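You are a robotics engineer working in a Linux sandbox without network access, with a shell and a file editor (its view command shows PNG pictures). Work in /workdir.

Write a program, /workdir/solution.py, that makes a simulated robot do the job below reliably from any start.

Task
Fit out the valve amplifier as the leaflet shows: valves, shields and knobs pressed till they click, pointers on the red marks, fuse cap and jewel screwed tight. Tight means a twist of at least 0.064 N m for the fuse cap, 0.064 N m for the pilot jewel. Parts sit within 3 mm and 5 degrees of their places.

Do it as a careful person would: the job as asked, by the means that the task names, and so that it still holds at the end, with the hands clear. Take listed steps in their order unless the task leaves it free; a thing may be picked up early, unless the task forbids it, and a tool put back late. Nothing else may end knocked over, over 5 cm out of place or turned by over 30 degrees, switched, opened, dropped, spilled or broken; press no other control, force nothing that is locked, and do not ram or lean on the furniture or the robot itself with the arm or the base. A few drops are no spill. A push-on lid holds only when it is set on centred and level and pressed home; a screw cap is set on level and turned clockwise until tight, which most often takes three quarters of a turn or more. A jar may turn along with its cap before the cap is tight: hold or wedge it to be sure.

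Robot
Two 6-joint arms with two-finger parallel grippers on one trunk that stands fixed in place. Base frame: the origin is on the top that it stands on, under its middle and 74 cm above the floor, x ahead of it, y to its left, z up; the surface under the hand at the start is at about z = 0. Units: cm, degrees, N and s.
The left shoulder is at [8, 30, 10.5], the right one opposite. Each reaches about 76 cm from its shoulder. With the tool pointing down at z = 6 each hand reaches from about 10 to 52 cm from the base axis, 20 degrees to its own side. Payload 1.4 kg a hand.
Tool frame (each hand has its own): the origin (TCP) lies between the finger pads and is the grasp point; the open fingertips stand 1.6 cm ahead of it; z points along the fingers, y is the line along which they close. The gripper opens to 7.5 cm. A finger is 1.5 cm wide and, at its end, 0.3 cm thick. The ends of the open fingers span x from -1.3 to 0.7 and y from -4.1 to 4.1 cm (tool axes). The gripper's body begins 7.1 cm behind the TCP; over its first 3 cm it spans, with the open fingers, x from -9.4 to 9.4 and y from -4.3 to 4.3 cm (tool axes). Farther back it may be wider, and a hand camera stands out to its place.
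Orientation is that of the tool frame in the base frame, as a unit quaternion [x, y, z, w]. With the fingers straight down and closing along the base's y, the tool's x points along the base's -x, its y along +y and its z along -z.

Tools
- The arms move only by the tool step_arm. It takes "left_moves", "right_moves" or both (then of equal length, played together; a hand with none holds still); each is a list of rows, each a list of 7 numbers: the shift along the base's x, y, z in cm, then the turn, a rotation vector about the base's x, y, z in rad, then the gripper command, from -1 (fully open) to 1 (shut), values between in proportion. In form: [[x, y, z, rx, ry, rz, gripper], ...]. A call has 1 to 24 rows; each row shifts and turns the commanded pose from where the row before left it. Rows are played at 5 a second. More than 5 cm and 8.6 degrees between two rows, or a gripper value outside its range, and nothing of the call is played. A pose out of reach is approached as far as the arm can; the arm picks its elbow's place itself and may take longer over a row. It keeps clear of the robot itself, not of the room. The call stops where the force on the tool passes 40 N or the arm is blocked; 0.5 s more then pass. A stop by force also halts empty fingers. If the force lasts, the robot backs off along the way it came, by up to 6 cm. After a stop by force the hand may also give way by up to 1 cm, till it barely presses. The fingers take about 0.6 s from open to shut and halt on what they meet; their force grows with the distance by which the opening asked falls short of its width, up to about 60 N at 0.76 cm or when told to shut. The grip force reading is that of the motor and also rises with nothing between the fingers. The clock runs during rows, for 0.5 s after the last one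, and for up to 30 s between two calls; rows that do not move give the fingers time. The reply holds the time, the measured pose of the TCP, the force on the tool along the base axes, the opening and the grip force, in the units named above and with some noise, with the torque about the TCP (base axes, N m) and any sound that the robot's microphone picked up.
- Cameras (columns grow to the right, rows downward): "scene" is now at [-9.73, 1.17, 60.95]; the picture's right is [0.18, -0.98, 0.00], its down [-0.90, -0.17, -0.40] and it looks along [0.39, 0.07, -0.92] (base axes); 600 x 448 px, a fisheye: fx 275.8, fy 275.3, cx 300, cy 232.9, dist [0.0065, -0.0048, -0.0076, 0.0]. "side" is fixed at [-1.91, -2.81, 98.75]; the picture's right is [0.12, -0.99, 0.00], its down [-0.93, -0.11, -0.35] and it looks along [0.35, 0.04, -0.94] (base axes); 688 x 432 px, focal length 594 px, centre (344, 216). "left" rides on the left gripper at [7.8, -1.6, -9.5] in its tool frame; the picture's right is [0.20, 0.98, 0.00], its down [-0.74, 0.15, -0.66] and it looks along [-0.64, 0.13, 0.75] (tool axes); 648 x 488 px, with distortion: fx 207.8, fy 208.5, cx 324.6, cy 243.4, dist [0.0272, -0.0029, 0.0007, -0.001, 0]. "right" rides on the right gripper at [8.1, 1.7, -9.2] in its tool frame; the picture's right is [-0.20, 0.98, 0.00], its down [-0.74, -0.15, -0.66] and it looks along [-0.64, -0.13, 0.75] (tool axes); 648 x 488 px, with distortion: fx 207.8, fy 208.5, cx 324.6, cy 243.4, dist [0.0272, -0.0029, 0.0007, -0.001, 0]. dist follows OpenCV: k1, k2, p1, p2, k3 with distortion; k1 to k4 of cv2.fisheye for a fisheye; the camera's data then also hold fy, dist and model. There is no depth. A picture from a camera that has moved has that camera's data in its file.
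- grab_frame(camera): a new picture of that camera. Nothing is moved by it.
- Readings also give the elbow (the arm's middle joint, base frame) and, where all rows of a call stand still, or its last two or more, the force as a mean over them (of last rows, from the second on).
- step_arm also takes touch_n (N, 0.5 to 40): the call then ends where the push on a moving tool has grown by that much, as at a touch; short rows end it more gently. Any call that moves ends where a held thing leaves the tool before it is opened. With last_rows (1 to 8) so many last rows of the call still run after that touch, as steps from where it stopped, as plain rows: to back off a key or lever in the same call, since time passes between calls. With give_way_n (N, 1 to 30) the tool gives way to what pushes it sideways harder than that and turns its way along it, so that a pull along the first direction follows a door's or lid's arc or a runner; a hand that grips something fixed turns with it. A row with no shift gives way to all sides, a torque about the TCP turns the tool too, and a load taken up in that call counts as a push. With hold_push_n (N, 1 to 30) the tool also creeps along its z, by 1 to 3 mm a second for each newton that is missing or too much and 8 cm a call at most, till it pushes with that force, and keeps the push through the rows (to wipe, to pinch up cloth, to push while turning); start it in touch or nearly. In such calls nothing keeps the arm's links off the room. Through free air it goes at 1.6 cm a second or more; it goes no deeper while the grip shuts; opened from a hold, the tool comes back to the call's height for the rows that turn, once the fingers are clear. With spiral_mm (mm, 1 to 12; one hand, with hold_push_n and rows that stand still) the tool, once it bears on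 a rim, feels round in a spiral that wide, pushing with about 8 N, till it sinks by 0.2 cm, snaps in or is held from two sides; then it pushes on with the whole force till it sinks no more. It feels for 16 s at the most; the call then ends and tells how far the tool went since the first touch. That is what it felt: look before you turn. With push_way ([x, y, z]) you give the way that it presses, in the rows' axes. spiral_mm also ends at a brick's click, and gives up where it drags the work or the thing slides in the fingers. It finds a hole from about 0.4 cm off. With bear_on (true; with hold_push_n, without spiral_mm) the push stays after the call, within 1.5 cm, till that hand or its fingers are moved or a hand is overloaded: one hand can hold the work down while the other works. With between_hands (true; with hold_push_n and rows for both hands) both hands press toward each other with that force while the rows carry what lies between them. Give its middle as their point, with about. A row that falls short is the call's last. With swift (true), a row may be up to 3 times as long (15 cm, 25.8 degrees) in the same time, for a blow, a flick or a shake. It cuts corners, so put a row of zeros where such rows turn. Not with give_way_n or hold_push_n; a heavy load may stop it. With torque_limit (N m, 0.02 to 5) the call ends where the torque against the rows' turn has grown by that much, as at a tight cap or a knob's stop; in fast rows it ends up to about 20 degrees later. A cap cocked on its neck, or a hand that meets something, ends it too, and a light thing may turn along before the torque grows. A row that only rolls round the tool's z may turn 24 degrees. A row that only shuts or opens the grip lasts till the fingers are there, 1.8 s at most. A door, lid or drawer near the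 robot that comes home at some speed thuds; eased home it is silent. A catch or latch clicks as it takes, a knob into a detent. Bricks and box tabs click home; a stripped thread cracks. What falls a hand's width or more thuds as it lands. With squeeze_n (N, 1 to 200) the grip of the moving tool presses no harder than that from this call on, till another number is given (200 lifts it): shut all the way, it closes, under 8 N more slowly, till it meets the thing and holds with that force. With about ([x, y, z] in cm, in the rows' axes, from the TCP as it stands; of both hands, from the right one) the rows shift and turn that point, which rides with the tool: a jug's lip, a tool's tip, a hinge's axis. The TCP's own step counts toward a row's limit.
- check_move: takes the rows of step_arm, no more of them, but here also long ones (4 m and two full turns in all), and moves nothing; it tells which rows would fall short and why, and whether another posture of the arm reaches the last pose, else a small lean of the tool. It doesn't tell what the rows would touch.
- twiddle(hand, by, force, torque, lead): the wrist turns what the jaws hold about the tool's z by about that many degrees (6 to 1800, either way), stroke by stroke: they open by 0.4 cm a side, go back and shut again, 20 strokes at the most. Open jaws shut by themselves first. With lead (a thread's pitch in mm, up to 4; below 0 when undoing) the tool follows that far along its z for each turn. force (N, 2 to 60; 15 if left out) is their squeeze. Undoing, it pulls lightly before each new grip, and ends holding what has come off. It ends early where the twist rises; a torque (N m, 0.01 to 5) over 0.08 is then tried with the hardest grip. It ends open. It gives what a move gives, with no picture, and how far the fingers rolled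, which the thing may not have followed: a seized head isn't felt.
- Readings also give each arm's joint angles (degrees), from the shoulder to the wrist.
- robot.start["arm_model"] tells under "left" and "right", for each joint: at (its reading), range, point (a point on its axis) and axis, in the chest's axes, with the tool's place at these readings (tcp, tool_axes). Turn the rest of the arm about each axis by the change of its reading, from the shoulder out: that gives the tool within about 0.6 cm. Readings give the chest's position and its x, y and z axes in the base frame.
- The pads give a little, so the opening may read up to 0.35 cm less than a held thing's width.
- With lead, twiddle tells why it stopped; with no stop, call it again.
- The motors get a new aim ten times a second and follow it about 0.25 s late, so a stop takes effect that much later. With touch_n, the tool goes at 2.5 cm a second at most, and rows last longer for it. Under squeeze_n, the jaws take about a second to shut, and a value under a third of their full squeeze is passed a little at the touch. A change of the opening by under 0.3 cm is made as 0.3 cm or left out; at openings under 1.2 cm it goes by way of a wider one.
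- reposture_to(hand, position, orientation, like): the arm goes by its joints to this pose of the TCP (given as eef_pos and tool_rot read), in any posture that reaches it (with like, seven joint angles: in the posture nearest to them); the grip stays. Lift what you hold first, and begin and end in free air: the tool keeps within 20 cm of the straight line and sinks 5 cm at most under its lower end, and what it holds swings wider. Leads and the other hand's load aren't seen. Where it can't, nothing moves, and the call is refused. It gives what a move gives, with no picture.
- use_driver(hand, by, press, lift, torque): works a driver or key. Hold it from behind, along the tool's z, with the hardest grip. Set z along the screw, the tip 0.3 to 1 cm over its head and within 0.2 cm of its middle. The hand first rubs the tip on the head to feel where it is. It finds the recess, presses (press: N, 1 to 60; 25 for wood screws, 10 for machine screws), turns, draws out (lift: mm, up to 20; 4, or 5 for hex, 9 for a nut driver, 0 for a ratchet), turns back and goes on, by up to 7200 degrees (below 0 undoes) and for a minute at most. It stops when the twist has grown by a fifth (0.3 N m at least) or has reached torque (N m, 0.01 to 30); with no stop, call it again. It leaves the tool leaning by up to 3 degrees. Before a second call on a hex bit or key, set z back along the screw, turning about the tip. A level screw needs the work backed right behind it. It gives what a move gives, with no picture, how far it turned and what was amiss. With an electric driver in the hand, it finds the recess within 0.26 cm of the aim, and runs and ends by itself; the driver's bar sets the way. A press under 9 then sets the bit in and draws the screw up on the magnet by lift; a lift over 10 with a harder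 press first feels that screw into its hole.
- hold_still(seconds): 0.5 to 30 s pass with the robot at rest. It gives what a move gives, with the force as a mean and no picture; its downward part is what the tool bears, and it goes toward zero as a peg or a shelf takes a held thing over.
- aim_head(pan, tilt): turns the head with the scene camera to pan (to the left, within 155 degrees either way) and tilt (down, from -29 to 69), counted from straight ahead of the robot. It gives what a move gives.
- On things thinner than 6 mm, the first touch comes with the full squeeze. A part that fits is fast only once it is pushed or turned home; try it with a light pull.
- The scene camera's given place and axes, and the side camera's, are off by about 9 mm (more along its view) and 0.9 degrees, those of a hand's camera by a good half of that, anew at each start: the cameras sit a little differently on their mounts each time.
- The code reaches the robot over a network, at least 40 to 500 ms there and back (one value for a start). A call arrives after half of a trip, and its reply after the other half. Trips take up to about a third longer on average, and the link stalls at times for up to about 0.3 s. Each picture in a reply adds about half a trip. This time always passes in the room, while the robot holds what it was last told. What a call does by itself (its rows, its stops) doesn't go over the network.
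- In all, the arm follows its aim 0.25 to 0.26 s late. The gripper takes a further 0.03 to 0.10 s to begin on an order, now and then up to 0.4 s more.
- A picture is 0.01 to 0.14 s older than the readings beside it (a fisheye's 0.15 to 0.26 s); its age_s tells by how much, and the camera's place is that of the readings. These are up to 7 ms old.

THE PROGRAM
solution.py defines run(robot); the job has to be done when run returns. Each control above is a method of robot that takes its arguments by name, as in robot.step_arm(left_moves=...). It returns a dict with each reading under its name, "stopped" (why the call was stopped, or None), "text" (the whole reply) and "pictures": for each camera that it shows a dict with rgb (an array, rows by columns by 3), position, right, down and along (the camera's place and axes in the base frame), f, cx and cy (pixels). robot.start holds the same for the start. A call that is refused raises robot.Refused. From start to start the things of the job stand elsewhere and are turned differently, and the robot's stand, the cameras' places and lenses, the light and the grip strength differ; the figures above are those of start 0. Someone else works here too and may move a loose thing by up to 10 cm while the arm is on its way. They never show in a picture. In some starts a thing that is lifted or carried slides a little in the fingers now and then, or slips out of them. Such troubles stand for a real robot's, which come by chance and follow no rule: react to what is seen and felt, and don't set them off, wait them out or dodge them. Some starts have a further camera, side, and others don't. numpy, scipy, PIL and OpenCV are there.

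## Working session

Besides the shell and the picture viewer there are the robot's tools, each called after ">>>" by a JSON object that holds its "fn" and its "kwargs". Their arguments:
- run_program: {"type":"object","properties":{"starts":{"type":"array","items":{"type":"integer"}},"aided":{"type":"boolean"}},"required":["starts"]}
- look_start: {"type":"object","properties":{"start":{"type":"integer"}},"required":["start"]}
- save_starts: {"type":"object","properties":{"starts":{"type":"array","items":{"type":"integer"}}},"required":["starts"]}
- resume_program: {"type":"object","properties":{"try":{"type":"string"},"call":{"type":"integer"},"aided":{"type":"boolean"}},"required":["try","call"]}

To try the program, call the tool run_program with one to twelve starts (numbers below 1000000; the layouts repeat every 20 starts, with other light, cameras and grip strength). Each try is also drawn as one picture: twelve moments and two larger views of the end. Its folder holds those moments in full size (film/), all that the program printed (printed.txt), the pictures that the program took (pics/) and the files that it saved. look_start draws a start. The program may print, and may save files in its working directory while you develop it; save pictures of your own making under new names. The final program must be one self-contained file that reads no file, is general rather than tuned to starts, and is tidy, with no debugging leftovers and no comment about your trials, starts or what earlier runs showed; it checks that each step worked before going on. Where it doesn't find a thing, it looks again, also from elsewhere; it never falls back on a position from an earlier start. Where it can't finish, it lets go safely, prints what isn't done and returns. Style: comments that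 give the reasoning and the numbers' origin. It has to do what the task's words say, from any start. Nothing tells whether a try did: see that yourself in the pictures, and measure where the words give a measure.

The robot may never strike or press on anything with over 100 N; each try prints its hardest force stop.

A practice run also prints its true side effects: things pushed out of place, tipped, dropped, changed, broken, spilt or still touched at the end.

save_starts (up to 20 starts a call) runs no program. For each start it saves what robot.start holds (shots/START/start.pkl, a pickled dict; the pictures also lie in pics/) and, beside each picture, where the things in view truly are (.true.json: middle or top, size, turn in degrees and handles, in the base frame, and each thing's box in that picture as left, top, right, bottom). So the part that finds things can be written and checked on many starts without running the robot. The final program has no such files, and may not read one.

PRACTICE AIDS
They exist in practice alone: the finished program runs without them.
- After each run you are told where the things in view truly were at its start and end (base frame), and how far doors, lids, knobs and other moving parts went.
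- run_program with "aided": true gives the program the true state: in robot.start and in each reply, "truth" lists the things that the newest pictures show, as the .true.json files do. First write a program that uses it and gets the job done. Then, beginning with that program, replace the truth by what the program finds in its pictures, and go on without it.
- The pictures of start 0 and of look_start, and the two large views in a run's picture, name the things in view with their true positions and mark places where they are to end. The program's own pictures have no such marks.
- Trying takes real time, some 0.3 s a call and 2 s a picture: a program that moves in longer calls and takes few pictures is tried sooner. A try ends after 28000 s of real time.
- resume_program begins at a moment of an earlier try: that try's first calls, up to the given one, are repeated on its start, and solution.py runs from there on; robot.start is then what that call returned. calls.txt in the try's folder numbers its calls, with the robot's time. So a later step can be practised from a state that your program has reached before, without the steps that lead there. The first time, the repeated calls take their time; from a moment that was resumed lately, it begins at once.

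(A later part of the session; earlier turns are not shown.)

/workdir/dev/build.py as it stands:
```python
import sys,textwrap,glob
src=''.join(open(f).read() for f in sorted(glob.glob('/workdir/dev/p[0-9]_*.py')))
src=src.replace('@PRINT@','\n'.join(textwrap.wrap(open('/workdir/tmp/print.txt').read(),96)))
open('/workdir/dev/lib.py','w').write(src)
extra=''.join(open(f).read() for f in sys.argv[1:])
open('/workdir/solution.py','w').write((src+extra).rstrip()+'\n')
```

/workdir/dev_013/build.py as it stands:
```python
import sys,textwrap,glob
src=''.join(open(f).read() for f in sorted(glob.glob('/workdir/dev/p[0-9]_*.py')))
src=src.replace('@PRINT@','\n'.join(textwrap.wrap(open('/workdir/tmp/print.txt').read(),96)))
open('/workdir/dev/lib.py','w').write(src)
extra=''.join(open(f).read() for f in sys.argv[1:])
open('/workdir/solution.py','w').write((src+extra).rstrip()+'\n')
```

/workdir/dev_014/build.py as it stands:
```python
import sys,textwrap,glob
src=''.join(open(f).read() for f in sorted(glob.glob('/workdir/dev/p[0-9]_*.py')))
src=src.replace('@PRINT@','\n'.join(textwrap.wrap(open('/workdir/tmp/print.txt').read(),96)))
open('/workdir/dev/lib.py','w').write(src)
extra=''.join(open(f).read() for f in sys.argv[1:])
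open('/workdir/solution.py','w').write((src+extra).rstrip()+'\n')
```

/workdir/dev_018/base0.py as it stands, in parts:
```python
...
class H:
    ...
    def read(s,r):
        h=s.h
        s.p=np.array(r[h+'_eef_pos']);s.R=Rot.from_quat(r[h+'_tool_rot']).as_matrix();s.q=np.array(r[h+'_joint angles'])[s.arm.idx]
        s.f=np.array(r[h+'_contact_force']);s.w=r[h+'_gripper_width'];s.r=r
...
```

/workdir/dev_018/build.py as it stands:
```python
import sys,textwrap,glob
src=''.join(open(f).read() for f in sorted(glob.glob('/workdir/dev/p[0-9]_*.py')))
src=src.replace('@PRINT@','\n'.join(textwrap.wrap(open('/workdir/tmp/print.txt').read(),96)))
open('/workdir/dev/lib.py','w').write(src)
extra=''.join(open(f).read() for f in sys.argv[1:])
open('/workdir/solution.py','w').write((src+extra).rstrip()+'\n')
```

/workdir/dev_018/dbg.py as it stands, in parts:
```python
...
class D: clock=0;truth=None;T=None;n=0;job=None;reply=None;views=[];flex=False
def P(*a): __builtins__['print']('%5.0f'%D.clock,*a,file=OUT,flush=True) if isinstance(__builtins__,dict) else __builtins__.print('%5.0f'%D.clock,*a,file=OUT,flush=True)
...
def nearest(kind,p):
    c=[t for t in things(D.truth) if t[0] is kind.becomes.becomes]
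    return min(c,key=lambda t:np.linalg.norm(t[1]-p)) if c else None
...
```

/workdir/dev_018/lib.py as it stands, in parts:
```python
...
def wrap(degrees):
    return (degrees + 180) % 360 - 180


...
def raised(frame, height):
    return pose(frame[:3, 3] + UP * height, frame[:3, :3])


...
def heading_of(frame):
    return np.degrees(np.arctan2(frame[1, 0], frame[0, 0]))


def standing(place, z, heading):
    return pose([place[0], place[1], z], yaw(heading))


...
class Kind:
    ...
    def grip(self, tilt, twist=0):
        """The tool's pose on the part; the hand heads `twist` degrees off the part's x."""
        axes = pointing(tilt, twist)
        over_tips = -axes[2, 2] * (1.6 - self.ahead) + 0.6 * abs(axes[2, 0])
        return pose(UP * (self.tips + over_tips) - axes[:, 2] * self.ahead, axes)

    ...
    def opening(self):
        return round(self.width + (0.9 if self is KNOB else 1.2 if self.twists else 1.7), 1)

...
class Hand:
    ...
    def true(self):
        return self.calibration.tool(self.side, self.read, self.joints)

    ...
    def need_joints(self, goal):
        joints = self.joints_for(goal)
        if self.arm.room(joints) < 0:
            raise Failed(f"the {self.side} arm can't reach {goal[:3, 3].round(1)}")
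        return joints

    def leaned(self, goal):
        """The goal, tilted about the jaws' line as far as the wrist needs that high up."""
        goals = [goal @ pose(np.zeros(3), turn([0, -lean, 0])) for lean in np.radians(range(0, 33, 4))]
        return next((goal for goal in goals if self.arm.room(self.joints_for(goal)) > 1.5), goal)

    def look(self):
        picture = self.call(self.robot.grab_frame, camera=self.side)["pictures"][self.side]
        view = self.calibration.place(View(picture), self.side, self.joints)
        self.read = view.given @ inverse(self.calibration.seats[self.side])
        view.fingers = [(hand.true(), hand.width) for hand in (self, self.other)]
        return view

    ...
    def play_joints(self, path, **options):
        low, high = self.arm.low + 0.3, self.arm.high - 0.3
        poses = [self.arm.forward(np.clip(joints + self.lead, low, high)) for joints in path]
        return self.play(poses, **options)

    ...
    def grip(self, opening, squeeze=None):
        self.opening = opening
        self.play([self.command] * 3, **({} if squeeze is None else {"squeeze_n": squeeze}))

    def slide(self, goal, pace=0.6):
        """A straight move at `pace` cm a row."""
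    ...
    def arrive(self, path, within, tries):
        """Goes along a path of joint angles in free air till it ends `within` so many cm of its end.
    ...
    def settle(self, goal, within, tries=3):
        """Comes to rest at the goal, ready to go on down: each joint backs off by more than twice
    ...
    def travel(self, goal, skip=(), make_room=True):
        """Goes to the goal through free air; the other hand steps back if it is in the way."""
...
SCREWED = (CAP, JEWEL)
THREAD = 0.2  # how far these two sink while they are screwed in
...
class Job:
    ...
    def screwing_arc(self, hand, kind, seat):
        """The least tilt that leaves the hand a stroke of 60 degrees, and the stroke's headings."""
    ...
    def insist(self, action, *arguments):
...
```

View /workdir/runs/018_start41/film.png

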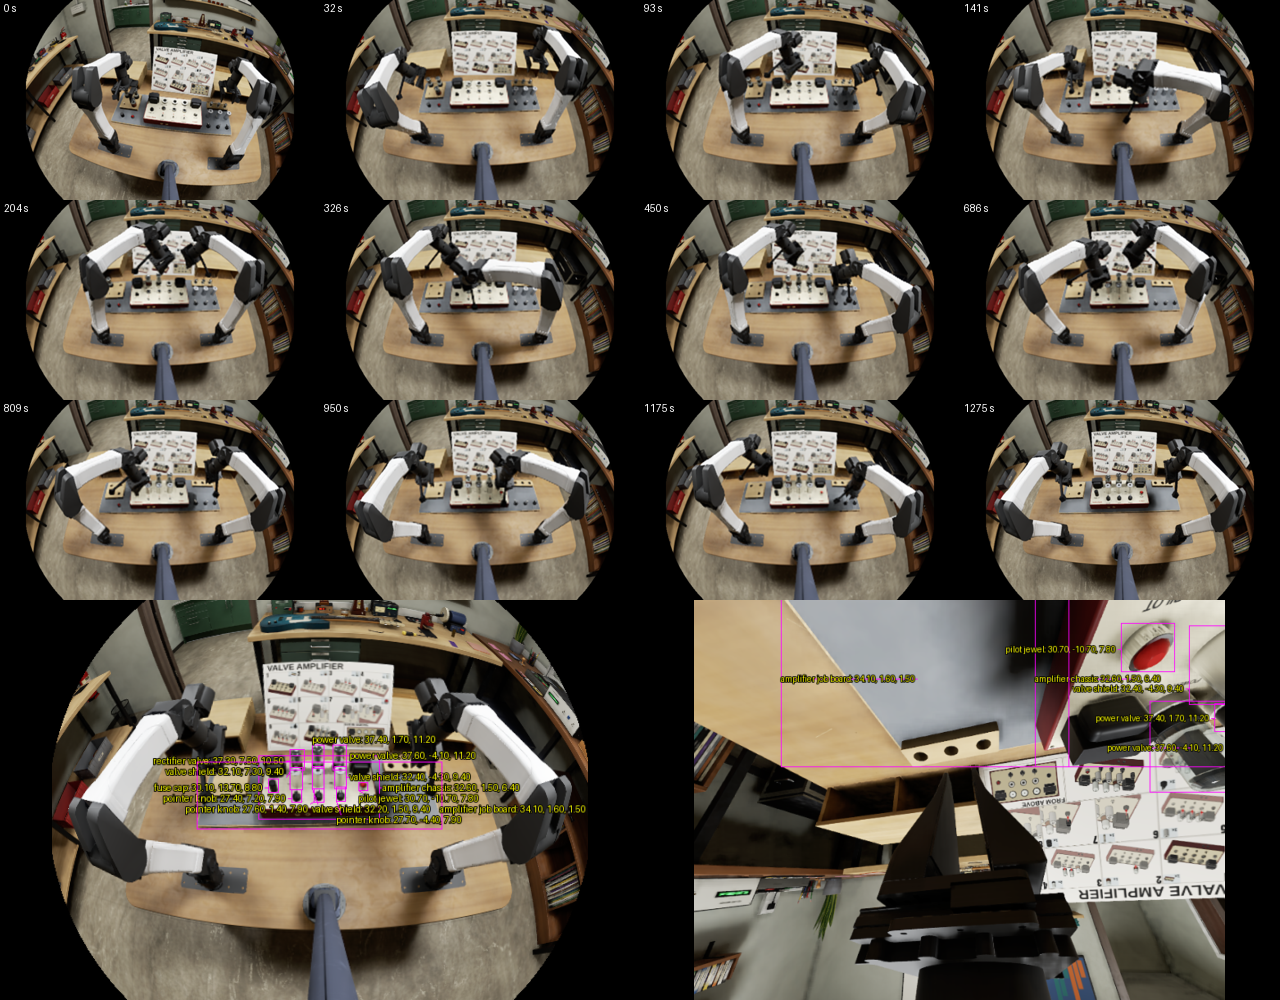

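```bash
cd /workdir; for s in 32 33 34 35 36 37 38 39 40 41 42 43; do echo "start $s"; grep -E "   mz" runs/018_start$s/out.txt | sed -E 's/ +/ /g' | cut -c1-190; done; grep -h -A40 "== pilot jewel" runs/018_start43/out.txt | grep -E "grasp|set_down|measure|check" | cut -c1-200
```

```text
start 32
 834 mz [ 0.11 0.07 0.08 0.12 0.12 0.06 0.09 0.05 0.03 0.11 -0.01 0.13 -0.11 0.02 -0.02]
 1105 mz [ 0.07 0.07 0.07 0.06 0.07 0.1 0.07 0.09 0.08 0.1 0.06 0.11 -0.01 0. -0.01]
start 33
 994 mz [ 0.11 0.1 0.1 0.09 0.13 0.12 0.07 0.09 0.08 0.13 0.13 0.1 -0.07 0.02 -0.01]
 1261 mz [ 0.08 0.12 0.04 0.09 0.11 0.06 0.1 0.09 0.1 0.07 0.11 -0.12 -0.01 -0.01]
start 34
 898 mz [ 0.1 0.09 0.12 0.08 0.09 0.11 0.08 0.07 0.08 0.1 0.12 0.2 -0.1 -0.01 -0.07]
 1129 mz [ 0.07 0.1 0.02 0.07 0.12 0.1 0.1 0.11 0.11 0.08 0.09 -0.09 -0.03 0. ]
start 35
 893 mz [ 0.03 0.08 0.06 0.07 0.03 -0.02 0.11 0.1 0.08 0.12 0.08 0.12 -0.11 -0.02 0. ]
 1116 mz [ 0.09 0.1 0.1 0.09 0.09 0.07 0.07 0.09 0.05 0.07 0.09 -0.09 -0.01 -0.03]
start 36
 919 mz [ 0.09 0.1 0.07 0.05 0.07 0.1 0.04 0.01 0.1 0.08 0.07 0.16 -0.11 0.02 -0.03]
 1127 mz [ 0.07 0.11 0. 0.07 0.14 0.11 0.11 0.09 0.1 0.1 0.11 -0.09 0. -0.03]
start 37
 1065 mz [ 0. 0.1 0.09 0.05 0.1 0.07 0.05 0.09 0.09 0.1 0.07 -0.05 0.03 0.04]
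 1345 mz [ 0.09 0.06 0.09 0.05 0.07 0.08 0.1 0.08 0.09 0.1 0.08 -0.09 -0.01 0.02]
start 38
 770 mz [ 0.09 0.09 0.07 0.06 0.06 0.09 0.08 0.09 0.05 0.08 0.08 -0.02 0.02 -0.03]
 973 mz [ 0.1 0.07 0.06 0.07 0.11 0.13 0.13 0.1 0.06 0.06 0.07 -0.06 0.03 -0.03]
start 39
 870 mz [ 0.12 0.08 0.12 0.09 0.08 0.07 0.07 0.09 0.1 0.08 0.1 0.14 -0.13 -0.1 0. ]
 1110 mz [ 0.04 0.08 0.04 0.08 0.07 0.09 0.07 0.09 0.1 0.1 0.04 0.12 -0.06 -0.01 -0.02]
start 40
 1048 mz [ 0.09 0.06 0.07 0.07 0.07 0.08 0.09 0.02 0.08 0.09 0.08 -0.08 0.02 -0.03]
 1284 mz [ 0.1 0.08 0.1 0.12 0.07 0.12 0.04 0.07 0.13 0.11 0.11 -0.06 0.01 -0.04]
start 41
 882 mz [ 0.07 0.11 0.07 0.09 0.04 0.1 0.02 0.08 0.08 0.09 0.05 -0.01 0. -0.03]
 1107 mz [ 0.11 0.11 0.1 0.08 0.09 0.13 0.1 0.13 0.13 0.08 0.08 0.14 -0.09 -0.04 0.01]
start 42
 931 mz [ 0.05 0.11 0.06 0.09 0.1 0.07 0.01 0.07 0.07 0.11 0.07 0.15 -0.08 -0.06 0.04]
 1149 mz [-0.01 0.09 0.08 0.09 0. 0.14 0.05 0.06 0.05 0.09 0.09 -0.05 -0.07 -0.03]
start 43
 876 mz [ 0.06 0.09 0.09 0.07 0.1 0.08 0.09 0.11 0.1 0.06 0.11 0.16 -0.13 -0.02 -0.02]
 1090 mz [ 0.1 0.09 0.11 0.13 0.12 0.09 0.1 0.1 0.12 0.08 0.09 -0.14 -0.03 -0.04]
  876  grasp left 20 -43  [-5.6  23.52 -5.4 ]
  893  grasped True 457 1.97
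  910    measure 465 marks [12, 15] score [0.44 0.51 0.   0.   0.  ] at [ -2.19 -12.01   2.16] moved [-0.    0.07 -0.02] tilt 0.8 yaw -80.6 | err [ 0.01 -0.01  0.03] tilt 1 yaw -37.0
  916    measure 469 marks [11, 15] score [0.5  0.44 0.   0.   0.  ] at [ -2.19 -12.16   1.73] moved [0.01 0.01 0.01] tilt 0.5 yaw -80.4 | err [ 0.01 -0.06  0.  ] tilt 1 yaw -37.0
  924    check 475 marks [17, 11] score 0.61 at [ -2.2  -12.19   0.52] moved [-0.    0.01 -0.01] tilt 0.0 yaw 0.0 | err [-0.    0.01 -0.01] tilt 0 yaw -37.0
 1072    ! 532 step_arm ['stopped in row 8 (right hand): the torque grew by the amount asked; the commanded pose is now the measured one']
 1085    ! 538 step_arm ['stopped in row 3 (right hand): the torque grew by the amount asked; the commanded pose is now the measured one']
 1090  grasp right 25 32  [ -5.69 -21.23  -5.4 ]
 1105  grasped True 550 0.88
 1117    measure 556 marks [22, 38] score [0.79 0.35 0.   0.   0.  ] at [-5.22  5.73  2.42] moved [-0.    0.    0.06] tilt 0.4 yaw 0.1 | err [-0.02  0.03  0.04] tilt 0 yaw 0.0
 1124    measure 560 marks [20, 37] score [0.79 0.3  0.   0.   0.  ] at [-5.3   5.77  1.63] moved [ 0.   -0.01 -0.03] tilt 0.3 yaw -0.2 | err [-0.    0.07 -0.05] tilt 0 yaw 0.0
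```

```bash
cd /workdir; for s in 32 35 41 43; do grep -B5 -A4 "passed its limit" runs/018_start$s/out.txt | cut -c1-150; echo; done
```

```text
  227     press 8 [ 4.75 -5.71  0.77] [-5.5  5.2  2.4] 3.21 0
  228     press 11 [ 4.72 -5.7   0.45] [ 0.4 -0.4  7.8] 3.21 0
  229     press 14 [ 4.71 -5.67  0.35] [ 2.4 -2.2 13.8] 3.21 0
  230     press 17 [ 4.63 -5.64  0.2 ] [ 3.1 -0.3 16.2] 3.21 0
  231     press 20 [ 4.65 -5.48  0.08] [ 0.9 -1.4 19. ] 3.21 0
  232    ! 131 step_arm ['heard: snap', 'stopped in row 2 (left hand): the force on the tool passed its limit at 40 N (the readings are from after the
  233     press 23 [ 4.8  -5.7   0.03] [ 1.4  0.4 -0.1] 3.21 1
  238    check 136 marks [15, 18] score 0.65 at [ 4.79 -5.78  0.03] moved [-0.01  0.02 -0.05] tilt 0.0 yaw -0.0 | err [-0.07  0.04 -0.05] tilt 0 yaw -
  238 == preamp valve (-0.4, 5.8) call 136 cpu 34
  238  grasp right 40 7  [  9.14 -23.48  -5.4 ]

  178    measure 91 marks [22, 26] score [0.65 0.54 0.   0.   0.  ] at [4.86 0.   1.75] moved [-0.    0.    0.01] tilt 0.5 yaw -62.5 | err [ 0.06  0. 
  184     press 8 [4.76 0.12 0.46] [-1.5  2.7  6.7] 3.18 0
  185     press 11 [4.69 0.13 0.37] [-1.5  1.4 10.9] 3.18 0
  186     press 14 [4.72 0.24 0.23] [-1.1  1.8 14.3] 3.18 0
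  187     press 17 [4.63 0.22 0.13] [ 0.8  0.  18.5] 3.18 0
  188    ! 98 step_arm ['heard: snap', 'stopped in row 2 (left hand): the force on the tool passed its limit at 40 N (the readings are from after the 
  189     press 20 [4.81 0.05 0.09] [ 0.3 -0.3  0.7] 3.19 1
  194    check 103 marks [23, 24] score 0.68 at [ 4.8  -0.    0.05] moved [-0.   -0.   -0.03] tilt 0.0 yaw 0.0 | err [-0.   -0.   -0.03] tilt 0 yaw -5
  194 == power valve (4.8, -5.8) call 103 cpu 27
  194  grasp left 25 5  [ 8.68 31.04 -4.82]

  194     press 8 [4.71 0.1  0.59] [-0.2 -0.9  9. ] 3.18 0
  195     press 11 [4.62 0.11 0.26] [ 0.6  0.4 10.7] 3.18 0
  196     press 14 [4.53 0.17 0.09] [ 1.5 -1.3 16.9] 3.18 0
  197     press 17 [ 4.41  0.24 -0.07] [ 2.   0.  19.7] 3.18 0
  198     press 20 [ 4.26  0.39 -0.33] [ 0.4 -0.9 22.2] 3.18 0
  199    ! 107 step_arm ['heard: snap', 'stopped in row 1 (left hand): the force on the tool passed its limit at 40 N (the readings are from after the
  200     press 23 [ 4.8   0.09 -0.02] [-1.8  1.3 -1.3] 3.18 1
  204    check 112 marks [6, 21] score 0.59 at [ 4.82 -0.01  0.03] moved [ 0.02 -0.01 -0.05] tilt 0.0 yaw 0.0 | err [ 0.02  0.02 -0.05] tilt 0 yaw -57
  204 == power valve (4.8, -5.8) call 112 cpu 32
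  204  grasp left 25 3  [ 8.67 31.07 -4.82]

  126     press 8 [4.78 5.83 0.83] [-0.7  0.3  3.3] 3.19 0
  127     press 11 [4.74 5.86 0.64] [-1.3  1.5  5.6] 3.19 0
  128     press 14 [4.68 5.84 0.37] [ 0.4  0.8 10.9] 3.19 0
  129     press 17 [4.63 5.86 0.26] [ 1.7 -0.6 16. ] 3.19 0
  130     press 20 [4.61 5.93 0.13] [ 0.3 -0.5 17.1] 3.19 0
  132    ! 67 step_arm ['heard: snap', 'stopped in row 2 (left hand): the force on the tool passed its limit at 40 N (the readings are from after the 
  132     press 23 [4.86 5.86 0.01] [ 0.5 -1.4  0.8] 3.2 1
  137    check 72 marks [32, 41] score 0.66 at [4.79 5.8  0.07] moved [-0.01  0.   -0.01] tilt 0.0 yaw 0.0 | err [-0.01  0.   -0.01] tilt 0 yaw -59.0
  137 == power valve (4.8, 0.0) call 72 cpu 22
  137  grasp left 25 -6  [ 8.58 24.49 -4.82]
```

```bash
cd /workdir; cat > dev/x5.py <<'E'

def undo_test(self,kind,seat):
    hand=self.hands[seat[1]<0];tilt,headings=self.screwing_arc(hand,kind,seat);over=kind.length-kind.tips
    def tool(heading,rise): return standing(seat,kind.home+THREAD+rise,heading)@kind.grip(tilt)
    def state():
        hand.look();t=nearest(kind,np.array([*seat,0]));return t and (t[1].round(2),round(float(t[2])))
    hand.travel(tool(headings[0],over+2));hand.look();hand.settle(tool(headings[0],over+.6),.1);P('UNDO before',kind.name,state())
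    hand.slide(tool(headings[0],.4))
    for limit in (.064,.08,.1,.13,.17):
        fine=np.linspace(headings[-1],headings[-1]+30,16)
        stroke=[hand.need_joints(tool(h,0)) for h in fine]
        hand.arrive([hand.need_joints(tool(h,0)) for h in headings]+stroke[:1],.12,3)
        hand.grip(0,30);a=heading_of(hand.true());s0=state()
        free=hand.play_joints(stroke[1:],torque_limit=limit);b=heading_of(hand.true())
        hand.grip(kind.opening());P('UNDO',kind.name,limit,'free' if free else 'stopped','hand turned %.1f'%wrap(b-a),s0,state())
    hand.slide(hand.leaned(raised(hand.true(),over+1.5)))
def work(self):
    self.insist(self.prepare)
    self.steps=self.steps[9:12]
    while self.steps:
        kind, seat = self.steps[0]
        self.insist(self.fit, kind, seat)
        if kind in SCREWED:
            self.insist(self.tighten, kind, seat)
            undo_test(self,kind,seat)
        del self.steps[0]
Job.work=work
E
python3 dev/build.py dev/dbg.py dev/x5.py
```

```text
(no output)
```

>>> {"fn": "run_program", "kwargs": {"starts": [33,38,41], "aided": true}}

```text
start 33: the program ran to its end; ended at 896 s after 382 calls; force stops 0; side effects: none; picture: runs/019_start33/film.png
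truly, at the start (base frame, cm): amplifier chassis middle [32.5, 2.0, 6.4], turned -90.0 degrees; mains fuse middle [34.5, 33.0, 2.7], turned -90.0 degrees; rectifier valve middle [34.5, 26.5, 5.6], turned -90.0 degrees; power valve middle [41.0, 33.0, 6.3], turned -90.0 degrees; power valve middle [41.0, 26.5, 6.3], turned -90.0 degrees; preamp valve middle [41.5, -21.5, 3.8], turned -90.0 degrees; preamp valve middle [41.5, -26.5, 3.8], turned -90.0 degrees; preamp valve middle [41.5, -31.5, 3.8], turned -90.0 degrees; valve shield middle [34.0, -19.5, 4.0], turned -90.0 degrees; valve shield middle [34.0, -25.7, 4.0], turned -90.0 degrees; valve shield middle [34.0, -31.9, 4.0], turned -90.0 degrees; fuse cap middle [26.8, 32.0, 2.5], turned -90.0 degrees; pilot jewel middle [26.8, 25.5, 2.1], turned -90.0 degrees; pointer knob middle [27.0, -19.1, 2.2], turned -55.0 degrees; pointer knob middle [26.9, -25.6, 2.2], turned -140.0 degrees; pointer knob middle [27.0, -31.5, 2.2], turned -75.0 degrees
truly, at the end (base frame, cm): amplifier chassis middle [32.5, 2.0, 6.4], turned -90.0 degrees; rectifier valve middle [34.5, 26.5, 5.6], turned -90.0 degrees; power valve middle [41.0, 33.0, 6.3], turned -90.0 degrees; power valve middle [41.0, 26.5, 6.3], turned -90.0 degrees; preamp valve middle [41.5, -21.5, 3.8], turned -90.0 degrees; preamp valve middle [41.5, -26.5, 3.8], turned -90.0 degrees; preamp valve middle [41.5, -31.5, 3.8], turned -90.0 degrees; valve shield middle [34.0, -19.5, 4.0], turned -90.0 degrees; valve shield middle [34.0, -25.7, 4.0], turned -90.0 degrees; valve shield middle [34.0, -31.9, 4.0], turned -90.0 degrees; fuse cap middle [30.3, 14.2, 8.8], turned -22.0 degrees; pilot jewel middle [30.3, -10.2, 7.8], turned -104.0 degrees; pointer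 knob middle [27.0, -19.1, 2.2], turned -55.0 degrees; pointer knob middle [27.0, -25.6, 2.2], turned -140.0 degrees; pointer knob middle [27.0, -31.6, 2.2], turned -75.0 degrees; amplifier job board middle [34.0, 2.0, 1.5], turned -90.0 degrees
All parts are fitted.

start 38: the program ran to its end; ended at 669 s after 350 calls; force stops 0; side effects: none; picture: runs/019_start38/film.png
truly, at the start (base frame, cm): amplifier chassis middle [32.5, 2.0, 6.4], turned -90.0 degrees; mains fuse middle [34.5, 33.0, 2.7], turned -90.0 degrees; rectifier valve middle [34.5, 26.5, 5.6], turned -90.0 degrees; power valve middle [41.0, 33.0, 6.3], turned -90.0 degrees; power valve middle [41.0, 26.5, 6.3], turned -90.0 degrees; preamp valve middle [41.5, -21.5, 3.8], turned -90.0 degrees; preamp valve middle [41.5, -26.5, 3.8], turned -90.0 degrees; preamp valve middle [41.5, -31.5, 3.8], turned -90.0 degrees; valve shield middle [34.0, -19.5, 4.0], turned -90.0 degrees; valve shield middle [34.0, -25.7, 4.0], turned -90.0 degrees; valve shield middle [34.0, -31.9, 4.0], turned -90.0 degrees; fuse cap middle [26.8, 32.0, 2.5], turned -90.0 degrees; pilot jewel middle [26.8, 25.5, 2.1], turned -90.0 degrees; pointer knob middle [27.0, -19.1, 2.2], turned -55.0 degrees; pointer knob middle [26.9, -25.6, 2.2], turned -140.0 degrees; pointer knob middle [27.0, -31.5, 2.2], turned -75.0 degrees
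truly, at the end (base frame, cm): amplifier chassis middle [32.5, 2.0, 6.4], turned -90.0 degrees; rectifier valve middle [34.5, 26.5, 5.6], turned -90.0 degrees; power valve middle [41.0, 33.0, 6.3], turned -90.0 degrees; power valve middle [41.0, 26.5, 6.3], turned -90.0 degrees; preamp valve middle [41.5, -21.5, 3.8], turned -90.0 degrees; preamp valve middle [41.5, -26.5, 3.8], turned -90.0 degrees; preamp valve middle [41.5, -31.5, 3.8], turned -90.0 degrees; valve shield middle [34.0, -19.5, 4.0], turned -90.0 degrees; valve shield middle [34.0, -25.7, 4.0], turned -90.0 degrees; valve shield middle [34.0, -31.9, 4.0], turned -90.0 degrees; fuse cap middle [30.3, 14.2, 8.8], turned -16.0 degrees; pilot jewel middle [30.3, -10.2, 7.8], turned -105.0 degrees; pointer knob middle [27.0, -19.1, 2.2], turned -55.0 degrees; pointer knob middle [26.9, -25.6, 2.2], turned -140.0 degrees; pointer knob middle [27.0, -31.5, 2.2], turned -75.0 degrees; amplifier job board middle [34.0, 2.0, 1.5], turned -90.0 degrees
All parts are fitted.

start 41: the program ran to its end; ended at 722 s after 353 calls; force stops 0; side effects: none; picture: runs/019_start41/film.png
truly, at the start (base frame, cm): amplifier chassis middle [32.6, 1.5, 6.4], turned -89.0 degrees; mains fuse middle [33.8, 32.6, 2.7], turned -89.0 degrees; rectifier valve middle [34.0, 26.1, 5.6], turned -89.0 degrees; power valve middle [40.3, 32.7, 6.3], turned -89.0 degrees; power valve middle [40.5, 26.2, 6.3], turned -89.0 degrees; preamp valve middle [42.2, -21.7, 3.8], turned -89.0 degrees; preamp valve middle [42.4, -26.7, 3.8], turned -89.0 degrees; preamp valve middle [42.5, -31.7, 3.8], turned -89.0 degrees; valve shield middle [34.7, -19.9, 4.0], turned -89.0 degrees; valve shield middle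 [34.8, -26.1, 4.0], turned -89.0 degrees; valve shield middle [35.0, -32.3, 4.0], turned -89.0 degrees; fuse cap middle [26.2, 31.4, 2.5], turned -89.0 degrees; pilot jewel middle [26.3, 24.9, 2.1], turned -89.0 degrees; pointer knob middle [27.7, -19.7, 2.2], turned -54.0 degrees; pointer knob middle [27.8, -26.2, 2.2], turned -139.0 degrees; pointer knob middle [28.0, -32.1, 2.2], turned -74.0 degrees
truly, at the end (base frame, cm): amplifier chassis middle [32.6, 1.5, 6.4], turned -89.0 degrees; rectifier valve middle [34.0, 26.1, 5.6], turned -89.0 degrees; power valve middle [40.3, 32.7, 6.3], turned -89.0 degrees; power valve middle [40.5, 26.2, 6.3], turned -89.0 degrees; preamp valve middle [42.2, -21.7, 3.8], turned -89.0 degrees; preamp valve middle [42.4, -26.7, 3.8], turned -89.0 degrees; preamp valve middle [42.5, -31.7, 3.8], turned -89.0 degrees; valve shield middle [34.7, -19.9, 4.0], turned -89.0 degrees; valve shield middle [34.8, -26.1, 4.0], turned -89.0 degrees; valve shield middle [35.0, -32.3, 4.0], turned -89.0 degrees; fuse cap middle [30.1, 13.7, 8.8], turned -46.0 degrees; pilot jewel middle [30.7, -10.7, 7.8], turned -65.0 degrees; pointer knob middle [27.7, -19.7, 2.2], turned -54.0 degrees; pointer knob middle [27.8, -26.2, 2.2], turned -139.0 degrees; pointer knob middle [28.0, -32.1, 2.2], turned -74.0 degrees; amplifier job board middle [34.1, 1.6, 1.5], turned -89.0 degrees
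All parts are fitted.
```

```bash
cd /workdir; grep -E "UNDO|   after" runs/019_start*/out.txt | sed -E 's/runs.019_//; s/out.txt//; s/array//g; s/ +/ /g' | cut -c1-170
```

```text
start33/: 413 after (([-2.2 , 12.2 , 0.93]), np.float64(-25.0), 0)
start33/: 423 UNDO before fuse cap (([-2.2 , 12.2 , 0.93]), -25)
start33/: 445 UNDO fuse cap 0.064 stopped hand turned 1.4 (([-2.2 , 12.2 , 0.93]), -25) (([-2.2 , 12.2 , 0.93]), -24)
start33/: 458 UNDO fuse cap 0.08 stopped hand turned 1.8 (([-2.2 , 12.2 , 0.93]), -24) (([-2.2 , 12.2 , 0.93]), -22)
start33/: 472 UNDO fuse cap 0.1 free hand turned 28.9 (([-2.2 , 12.2 , 0.93]), -22) (([-2.2 , 12.2 , 0.93]), 7)
start33/: 486 UNDO fuse cap 0.13 free hand turned 29.1 (([-2.2 , 12.2 , 0.93]), 7) (([-2.2 , 12.2 , 0.93]), 37)
start33/: 499 UNDO fuse cap 0.17 free hand turned 29.3 (([-2.2 , 12.2 , 0.93]), 38) (([-2.2 , 12.2 , 0.93]), 68)
start33/: 806 after (([ -2.2 , -12.2 , 0.33]), np.float64(-73.0), 0)
start33/: 816 UNDO before pilot jewel (([ -2.2 , -12.2 , 0.33]), -73)
start33/: 833 UNDO pilot jewel 0.064 stopped hand turned 0.7 (([ -2.2 , -12.2 , 0.33]), -73) (([ -2.2 , -12.2 , 0.33]), -73)
start33/: 845 UNDO pilot jewel 0.08 stopped hand turned 1.4 (([ -2.2 , -12.2 , 0.33]), -73) (([ -2.2 , -12.2 , 0.33]), -72)
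start33/: 858 UNDO pilot jewel 0.1 stopped hand turned 2.2 (([ -2.2 , -12.2 , 0.33]), -72) (([ -2.2 , -12.2 , 0.33]), -71)
start33/: 872 UNDO pilot jewel 0.13 free hand turned 29.9 (([ -2.2 , -12.2 , 0.33]), -71) (([ -2.2 , -12.2 , 0.33]), -44)
start33/: 885 UNDO pilot jewel 0.17 free hand turned 29.5 (([ -2.2 , -12.2 , 0.33]), -44) (([ -2.2 , -12.2 , 0.33]), -14)
start38/: 323 after (([-2.2 , 12.2 , 0.93]), np.float64(-15.0), 0)
start38/: 328 UNDO before fuse cap (([-2.2 , 12.2 , 0.93]), -15)
start38/: 346 UNDO fuse cap 0.064 stopped hand turned 0.8 (([-2.2 , 12.2 , 0.93]), -15) (([-2.2 , 12.2 , 0.93]), -14)
start38/: 356 UNDO fuse cap 0.08 stopped hand turned 1.2 (([-2.2 , 12.2 , 0.93]), -14) (([-2.2 , 12.2 , 0.93]), -13)
start38/: 368 UNDO fuse cap 0.1 free hand turned 29.3 (([-2.2 , 12.2 , 0.93]), -13) (([-2.2 , 12.2 , 0.93]), 16)
start38/: 380 UNDO fuse cap 0.13 free hand turned 29.2 (([-2.2 , 12.2 , 0.93]), 15) (([-2.2 , 12.2 , 0.93]), 44)
start38/: 392 UNDO fuse cap 0.17 free hand turned 29.3 (([-2.2 , 12.2 , 0.93]), 44) (([-2.2 , 12.2 , 0.93]), 74)
start38/: 596 after (([ -2.2 , -12.2 , 0.33]), np.float64(-64.0), 0)
start38/: 602 UNDO before pilot jewel (([ -2.2 , -12.2 , 0.33]), -64)
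start38/: 616 UNDO pilot jewel 0.064 stopped hand turned 1.1 (([ -2.2 , -12.2 , 0.33]), -64) (([ -2.2 , -12.2 , 0.33]), -64)
start38/: 626 UNDO pilot jewel 0.08 stopped hand turned 5.8 (([ -2.2 , -12.2 , 0.33]), -64) (([ -2.2 , -12.2 , 0.33]), -64)
start38/: 637 UNDO pilot jewel 0.1 stopped hand turned 7.5 (([ -2.2 , -12.2 , 0.33]), -65) (([ -2.2 , -12.2 , 0.33]), -64)
start38/: 650 UNDO pilot jewel 0.13 free hand turned 29.1 (([ -2.2 , -12.2 , 0.33]), -64) (([ -2.2 , -12.2 , 0.33]), -44)
start38/: 662 UNDO pilot jewel 0.17 free hand turned 29.4 (([ -2.2 , -12.2 , 0.33]), -44) (([ -2.2 , -12.2 , 0.33]), -15)
start41/: 331 after (([-2.18, 12.26, 0.93]), np.float64(-47.515047480438994), 0)
start41/: 339 UNDO before fuse cap (([-2.18, 12.26, 0.93]), -48)
start41/: 358 UNDO fuse cap 0.064 stopped hand turned 1.1 (([-2.18, 12.26, 0.93]), -48) (([-2.18, 12.26, 0.93]), -46)
start41/: 368 UNDO fuse cap 0.08 stopped hand turned 1.2 (([-2.18, 12.26, 0.93]), -46) (([-2.18, 12.26, 0.93]), -45)
start41/: 381 UNDO fuse cap 0.1 free hand turned 29.5 (([-2.18, 12.26, 0.93]), -45) (([-2.18, 12.26, 0.93]), -16)
start41/: 394 UNDO fuse cap 0.13 free hand turned 29.1 (([-2.18, 12.26, 0.93]), -16) (([-2.18, 12.26, 0.93]), 13)
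start41/: 405 UNDO fuse cap 0.17 free hand turned 29.5 (([-2.18, 12.26, 0.93]), 13) (([-2.18, 12.26, 0.93]), 42)
start41/: 641 after (([ -2.22, -12.15, 0.33]), np.float64(-35.515047480438994), 0)
start41/: 650 UNDO before pilot jewel (([ -2.22, -12.15, 0.33]), -36)
start41/: 664 UNDO pilot jewel 0.064 stopped hand turned 1.1 (([ -2.22, -12.15, 0.33]), -36) (([ -2.22, -12.15, 0.33]), -36)
start41/: 674 UNDO pilot jewel 0.08 stopped hand turned 1.4 (([ -2.22, -12.15, 0.33]), -36) (([ -2.22, -12.15, 0.33]), -35)
start41/: 689 UNDO pilot jewel 0.1 stopped hand turned 2.8 (([ -2.22, -12.15, 0.33]), -35) (([ -2.22, -12.15, 0.33]), -33)
start41/: 701 UNDO pilot jewel 0.13 free hand turned 29.4 (([ -2.22, -12.15, 0.33]), -33) (([ -2.22, -12.15, 0.33]), -5)
start41/: 714 UNDO pilot jewel 0.17 free hand turned 29.0 (([ -2.22, -12.15, 0.33]), -5) (([ -2.22, -12.15, 0.33]), 23)
```

```bash
cd /workdir
python3 - <<'E'
s=open('dev/x5.py').read()
s=s.replace("for limit in (.064,.08,.1,.13,.17):","for limit in (.064,.064,.2,.064,.064,.08):")
s=s.replace("free=hand.play_joints(stroke[1:],torque_limit=limit);b=heading_of(hand.true())","free=hand.play_joints(stroke[1:],torque_limit=limit);b=heading_of(hand.true());P('UNDO mz',D.reply[hand.side+'_moment'][2])")
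open('dev/x5.py','w').write(s)
E
python3 dev/build.py dev/dbg.py dev/x5.py
```

```text
(no output)
```

>>> {"fn": "run_program", "kwargs": {"starts": [38,41], "aided": true}}

```text
start 38: the program ran to its end; ended at 698 s after 361 calls; force stops 0; side effects: none; picture: runs/020_start38/film.png
truly, at the start (base frame, cm): amplifier chassis middle [32.5, 2.0, 6.4], turned -90.0 degrees; mains fuse middle [34.5, 33.0, 2.7], turned -90.0 degrees; rectifier valve middle [34.5, 26.5, 5.6], turned -90.0 degrees; power valve middle [41.0, 33.0, 6.3], turned -90.0 degrees; power valve middle [41.0, 26.5, 6.3], turned -90.0 degrees; preamp valve middle [41.5, -21.5, 3.8], turned -90.0 degrees; preamp valve middle [41.5, -26.5, 3.8], turned -90.0 degrees; preamp valve middle [41.5, -31.5, 3.8], turned -90.0 degrees; valve shield middle [34.0, -19.5, 4.0], turned -90.0 degrees; valve shield middle [34.0, -25.7, 4.0], turned -90.0 degrees; valve shield middle [34.0, -31.9, 4.0], turned -90.0 degrees; fuse cap middle [26.8, 32.0, 2.5], turned -90.0 degrees; pilot jewel middle [26.8, 25.5, 2.1], turned -90.0 degrees; pointer knob middle [27.0, -19.1, 2.2], turned -55.0 degrees; pointer knob middle [26.9, -25.6, 2.2], turned -140.0 degrees; pointer knob middle [27.0, -31.5, 2.2], turned -75.0 degrees
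truly, at the end (base frame, cm): amplifier chassis middle [32.5, 2.0, 6.4], turned -90.0 degrees; rectifier valve middle [34.5, 26.5, 5.6], turned -90.0 degrees; power valve middle [41.0, 33.0, 6.3], turned -90.0 degrees; power valve middle [41.0, 26.5, 6.3], turned -90.0 degrees; preamp valve middle [41.5, -21.5, 3.8], turned -90.0 degrees; preamp valve middle [41.5, -26.5, 3.8], turned -90.0 degrees; preamp valve middle [41.5, -31.5, 3.8], turned -90.0 degrees; valve shield middle [34.0, -19.5, 4.0], turned -90.0 degrees; valve shield middle [34.0, -25.7, 4.0], turned -90.0 degrees; valve shield middle [34.0, -31.9, 4.0], turned -90.0 degrees; fuse cap middle [30.3, 14.2, 8.8], turned 11.0 degrees; pilot jewel middle [30.3, -10.2, 7.8], turned -44.0 degrees; pointer knob middle [27.0, -19.1, 2.2], turned -55.0 degrees; pointer knob middle [27.0, -25.6, 2.2], turned -140.0 degrees; pointer knob middle [27.0, -31.5, 2.2], turned -75.0 degrees; amplifier job board middle [34.0, 2.0, 1.5], turned -90.0 degrees
All parts are fitted.

start 41: the program ran to its end; ended at 841 s after 392 calls; force stops 0; side effects: none; picture: runs/020_start41/film.png
truly, at the start (base frame, cm): amplifier chassis middle [32.6, 1.5, 6.4], turned -89.0 degrees; mains fuse middle [33.8, 32.6, 2.7], turned -89.0 degrees; rectifier valve middle [34.0, 26.1, 5.6], turned -89.0 degrees; power valve middle [40.3, 32.7, 6.3], turned -89.0 degrees; power valve middle [40.5, 26.2, 6.3], turned -89.0 degrees; preamp valve middle [42.2, -21.7, 3.8], turned -89.0 degrees; preamp valve middle [42.4, -26.7, 3.8], turned -89.0 degrees; preamp valve middle [42.5, -31.7, 3.8], turned -89.0 degrees; valve shield middle [34.7, -19.9, 4.0], turned -89.0 degrees; valve shield middle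 [34.8, -26.1, 4.0], turned -89.0 degrees; valve shield middle [35.0, -32.3, 4.0], turned -89.0 degrees; fuse cap middle [26.2, 31.4, 2.5], turned -89.0 degrees; pilot jewel middle [26.3, 24.9, 2.1], turned -89.0 degrees; pointer knob middle [27.7, -19.7, 2.2], turned -54.0 degrees; pointer knob middle [27.8, -26.2, 2.2], turned -139.0 degrees; pointer knob middle [28.0, -32.1, 2.2], turned -74.0 degrees
truly, at the end (base frame, cm): amplifier chassis middle [32.6, 1.5, 6.4], turned -89.0 degrees; rectifier valve middle [34.0, 26.0, 5.6], turned -88.0 degrees; power valve middle [40.3, 32.7, 6.3], turned -89.0 degrees; power valve middle [40.5, 26.2, 6.3], turned -89.0 degrees; preamp valve middle [42.2, -21.8, 3.8], turned -89.0 degrees; preamp valve middle [42.4, -26.8, 3.8], turned -89.0 degrees; preamp valve middle [42.5, -31.8, 3.8], turned -89.0 degrees; valve shield middle [34.7, -19.9, 4.0], turned -89.0 degrees; valve shield middle [34.8, -26.1, 4.0], turned -89.0 degrees; valve shield middle [35.0, -32.3, 4.0], turned -89.0 degrees; fuse cap middle [30.1, 13.6, 8.8], turned -18.0 degrees; pilot jewel middle [30.7, -10.8, 7.8], turned -9.0 degrees; pointer knob middle [27.7, -19.7, 2.2], turned -54.0 degrees; pointer knob middle [27.8, -26.2, 2.2], turned -139.0 degrees; pointer knob middle [28.0, -32.2, 2.2], turned -74.0 degrees; amplifier job board middle [34.1, 1.5, 1.5], turned -89.0 degrees
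All parts are fitted.
```

```bash
cd /workdir; grep -E "UNDO|   after" runs/020_start*/out.txt | sed -E 's/runs.020_//; s/out.txt//; s/array//g; s/ +/ /g; s/\(\[[^]]*\]\),//g' | cut -c1-170
```

```text
start38/: 331 after ( np.float64(-16.0), 0)
start38/: 339 UNDO before fuse cap ( -16)
start38/: 355 UNDO mz -0.04
start38/: 357 UNDO fuse cap 0.064 stopped hand turned 1.3 ( -16) ( -15)
start38/: 365 UNDO mz 0.04
start38/: 366 UNDO fuse cap 0.064 stopped hand turned 1.0 ( -15) ( -14)
start38/: 378 UNDO mz -0.09
start38/: 379 UNDO fuse cap 0.2 free hand turned 29.2 ( -14) ( 15)
start38/: 390 UNDO mz -0.04
start38/: 391 UNDO fuse cap 0.064 free hand turned 29.4 ( 15) ( 44)
start38/: 401 UNDO mz -0.08
start38/: 403 UNDO fuse cap 0.064 free hand turned 29.4 ( 43) ( 72)
start38/: 413 UNDO mz -0.07
start38/: 414 UNDO fuse cap 0.08 free hand turned 29.0 ( 72) ( 101)
start38/: 610 after ( np.float64(-64.0), 0)
start38/: 615 UNDO before pilot jewel ( -64)
start38/: 628 UNDO mz 0.04
start38/: 629 UNDO pilot jewel 0.064 stopped hand turned 1.4 ( -64) ( -65)
start38/: 638 UNDO mz 0.06
start38/: 639 UNDO pilot jewel 0.064 stopped hand turned 1.5 ( -65) ( -66)
start38/: 650 UNDO mz -0.03
start38/: 651 UNDO pilot jewel 0.2 free hand turned 29.3 ( -66) ( -44)
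start38/: 662 UNDO mz -0.03
start38/: 663 UNDO pilot jewel 0.064 free hand turned 29.1 ( -44) ( -14)
start38/: 674 UNDO mz -0.09
start38/: 675 UNDO pilot jewel 0.064 free hand turned 29.7 ( -13) ( 16)
start38/: 690 UNDO mz -0.07
start38/: 691 UNDO pilot jewel 0.08 free hand turned 29.4 ( 16) ( 46)
start41/: 408 after ( np.float64(-45.515047480438994), 0)
start41/: 414 UNDO before fuse cap ( -46)
start41/: 431 UNDO mz -0.03
start41/: 432 UNDO fuse cap 0.064 stopped hand turned 0.8 ( -46) ( -45)
start41/: 441 UNDO mz 0.04
start41/: 443 UNDO fuse cap 0.064 stopped hand turned 0.9 ( -45) ( -45)
start41/: 462 UNDO mz -0.06
start41/: 463 UNDO fuse cap 0.2 free hand turned 29.4 ( -45) ( -16)
start41/: 475 UNDO mz -0.05
start41/: 476 UNDO fuse cap 0.064 free hand turned 29.3 ( -16) ( 13)
start41/: 488 UNDO mz -0.05
start41/: 489 UNDO fuse cap 0.064 free hand turned 29.4 ( 12) ( 41)
start41/: 500 UNDO mz -0.06
start41/: 501 UNDO fuse cap 0.08 free hand turned 29.6 ( 41) ( 70)
start41/: 743 after ( np.float64(-34.515047480438994), 0)
start41/: 749 UNDO before pilot jewel ( -35)
start41/: 762 UNDO mz 0.03
start41/: 764 UNDO pilot jewel 0.064 stopped hand turned 1.1 ( -35) ( -34)
start41/: 773 UNDO mz 0.04
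start41/: 774 UNDO pilot jewel 0.064 stopped hand turned 1.2 ( -34) ( -33)
start41/: 786 UNDO mz -0.14
start41/: 787 UNDO pilot jewel 0.2 free hand turned 29.3 ( -33) ( -6)
start41/: 799 UNDO mz -0.07
start41/: 800 UNDO pilot jewel 0.064 free hand turned 29.2 ( -6) ( 22)
start41/: 811 UNDO mz -0.08
start41/: 812 UNDO pilot jewel 0.064 free hand turned 29.2 ( 22) ( 51)
start41/: 832 UNDO mz -0.06
start41/: 833 UNDO pilot jewel 0.08 free hand turned 29.7 ( 50) ( 79)
```

```bash
cd /workdir; grep -c "grasped False" runs/018_start*/out.txt | tr '\n' ' ' | sed 's/runs.018_//g; s/.out.txt//g'; echo; grep -B3 "grasped False" runs/018_start*/out.txt | sed -E 's/runs.018_//; s/out.txt//; s/ +/ /g' | cut -c1-210 | grep -v survey; ls tmp/*.py | tr '\n' ' '; head -30 tmp/q22.py
```

```text
start32:0 start33:1 start34:0 start35:0 start36:1 start37:1 start38:0 start39:0 start40:0 start41:0 start42:0 start43:0 
start33/- 1261 grasp right 30 32 [ -5.69 -21.15 -5.4 ]
start33/- 1265 sight 572 marks [7] score 0.27 at [ -7.11 -19.66 -5.41] moved [-1.43 1.49 -0.01] tilt 0.0 yaw 43.4 | err [-1.48 7.79 0.01] tilt 0 yaw -50.0
start33/: 1280 grasped False 580 7.51
--
start36/- 270 sight 158 marks [0] score 0.58 at [ 8.8 -23.51 -5.51] moved [-0.22 -0.02 -0.11] tilt 0.0 yaw 13.7 | err [-0.2 -0.01 -0.14] tilt 0 yaw 0.0
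start36/- 270 has left 158 valve shield [ 1.44 -21.48 -5.4 ] [ -3. -23.7 -5.44]
start36/: 288 grasped False 167 7.48
--
start37/- 1065 grasp left 20 -43 [-5.59 23.53 -5.4 ]
start37/- 1070 sight 477 marks [8] score 0.05 at [-6.58 22.16 -5.4 ] moved [-0.99 -1.37 -0. ] tilt 0.0 yaw -43.0 | err [-2.96 -9.44 -0.03] tilt 0 yaw 17.0
start37/: 1088 grasped False 485 7.49
tmp/an.py tmp/an2.py tmp/arcs.py tmp/ba.py tmp/c2.py tmp/c3.py tmp/ch.py tmp/circ.py tmp/ds.py tmp/ev.py tmp/ev2.py tmp/ev3.py tmp/ev4.py tmp/f.py tmp/f1.py tmp/fr.py tmp/h.py tmp/id.py tmp/kin.py tmp/lib_old.py tmp/m.py tmp/mk.py tmp/mont.py tmp/mr.py tmp/ms.py tmp/ms2.py tmp/ms3.py tmp/o.py tmp/plan.py tmp/plan2.py tmp/plan3.py tmp/plan4.py tmp/plan5.py tmp/q1.py tmp/q10.py tmp/q11.py tmp/q12.py tmp/q13.py tmp/q14.py tmp/q15.py tmp/q16.py tmp/q17.py tmp/q2.py tmp/q20.py tmp/q21.py tmp/q22.py tmp/q23.py tmp/q24.py tmp/q25.py tmp/q26.py tmp/q27.py tmp/q28.py tmp/q29.py tmp/q3.py tmp/q30.py tmp/q4.py tmp/q5.py tmp/q6.py tmp/q7.py tmp/q8.py tmp/q9.py tmp/rl.py tmp/rp.py tmp/rp2.py tmp/sc.py tmp/sc2.py tmp/sub.py tmp/sv.py tmp/sv2.py tmp/t1.py tmp/t2.py tmp/t3.py tmp/t4.py tmp/tune.py tmp/v.py tmp/v2.py tmp/v3.py tmp/v4.py tmp/v5.py tmp/v6.py tmp/v7.py tmp/vis.py from ev import *
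for d in sorted(glob.glob('/workdir/runs/%s_start*'%sys.argv[1])):
    if not os.path.exists(d+'/log.pkl'): continue
    for g in events(Run(d)):
        k=KINDS[g['kind']];rows=[]
        for e in g['looks']:
            tool=[h for h in e['hands'] if h[2] is not None][0][1];f=tool@g['grasped']
            c=carry(inverse(f),e['truth'][0]+UP*k.length/2)-UP*k.length/2
            rows.append([*c,e['truth'][2]-np.degrees(np.arccos(min(1,f[2,2])))])
        rows=np.array(rows)
        if abs(rows[:,0]).max()>.3 or abs(rows[:,2]).max()>.45 or abs(rows[:,3]).max()>3 or np.ptp(rows[:,:3],axis=0).max()>.25: print(d[-11:],k.name,g['looks'][0]['views'],*rows[[0,len(rows)//2,-1]])
```

```bash
cd /workdir; python3 dev/build.py; cd tmp; timeout 500 python3 q22.py 018 | cut -c1-200; cat q9.py | head -20; timeout 200 python3 q9.py 018 | tail -30 | cut -c1-200
```

```text
018_start33 preamp valve [149, 150] [ 0.31 -0.06 -0.14  0.98] [ 0.3  -0.04 -0.1   0.76] [ 0.3  -0.04 -0.1   0.76]
018_start35 preamp valve [182, 183] [-0.31  0.03 -0.12  1.52] [-0.33 -0.01 -0.05  0.77] [-0.24  0.02 -0.05  0.63]
018_start38 fuse [332, 333] [ 0.16 -0.   -0.12  3.77] [ 0.22 -0.07 -0.13 -3.38] [ 0.22 -0.07 -0.13 -3.38]
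import re,glob,sys,collections,numpy as np
S=collections.defaultdict(list)
for d in sorted(glob.glob('/workdir/runs/%s_start*'%sys.argv[1])):
    txt=open(d+'/out.txt').read()
    blocks=re.split(r'\n *\d+ == ','\n'+txt);times=[int(x) for x in re.findall(r'\n *(\d+) == ','\n'+txt)]+[int(re.findall(r'(\d+) END',txt)[0])]
    S['prepare'].append((times[0],0,0,0,0))
    for b,t0,t1 in zip(blocks[1:],times,times[1:]):
        kind=re.match(r'[a-z ]+',b).group().strip()
        m=re.search(r'heard: snap[^\n]*\n *\d+ +press (\d+)',b)
        S[kind].append((t1-t0,b.count('measure'),b.count('first touch'),int(m.group(1)) if m else 0,b.count('grasped False')))
        for l in b.splitlines():
            m=re.search(r'measure.*score \[([^\]]*)\]',l)
            if m:
                a=np.array(m.group(1).split(),float)
                if np.abs(a[2:4]).max()>=.55 or abs(a[4])>=6: print(d[-7:],kind,re.sub(' +',' ',l)[:190]);break
for k,v in S.items():
    v=np.array(v);print('%-16s n%3d t med %d max %d'%(k,len(v),np.median(v[:,0]),v[:,0].max()),'meas',np.bincount(v[:,1]),'spirals',np.bincount(v[:,2]),'N',dict(collections.Counter(sorted(v[:,3].tolist()))),'regrasp',v[:,4].sum())
prepare          n 12 t med 66 max 78 meas [12] spirals [12] N {0: 12} regrasp 0
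rectifier valve  n 12 t med 61 max 71 meas [ 0  0 11  1] spirals [12] N {20: 1, 23: 11} regrasp 0
power valve      n 24 t med 67 max 93 meas [ 0  0 15  5  2  2] spirals [23  1] N {20: 5, 23: 16, 26: 3} regrasp 0
preamp valve     n 36 t med 61 max 109 meas [ 0  0 23  7  5  0  1] spirals [35  1] N {14: 14, 17: 22} regrasp 1
valve shield     n 36 t med 61 max 98 meas [ 0  0 29  6  0  1] spirals [36] N {8: 1, 11: 3, 14: 2, 17: 7, 20: 11, 23: 4, 26: 4, 29: 4} regrasp 0
fuse             n 12 t med 46 max 62 meas [0 0 8 4] spirals [12] N {0: 12} regrasp 0
fuse cap         n 12 t med 43 max 109 meas [0 0 8 1 2 1] spirals [9 3] N {0: 12} regrasp 0
tighten          n 24 t med 178 max 218 meas [ 0  0 24] spirals [24] N {0: 24} regrasp 0
pilot jewel      n 12 t med 51 max 83 meas [0 0 9 1 1 1] spirals [12] N {0: 12} regrasp 1
pointer knob     n 36 t med 57 max 87 meas [ 0  0 21 11  4] spirals [33  3] N {17: 5, 20: 9, 23: 9, 26: 11, 29: 2} regrasp 1
```

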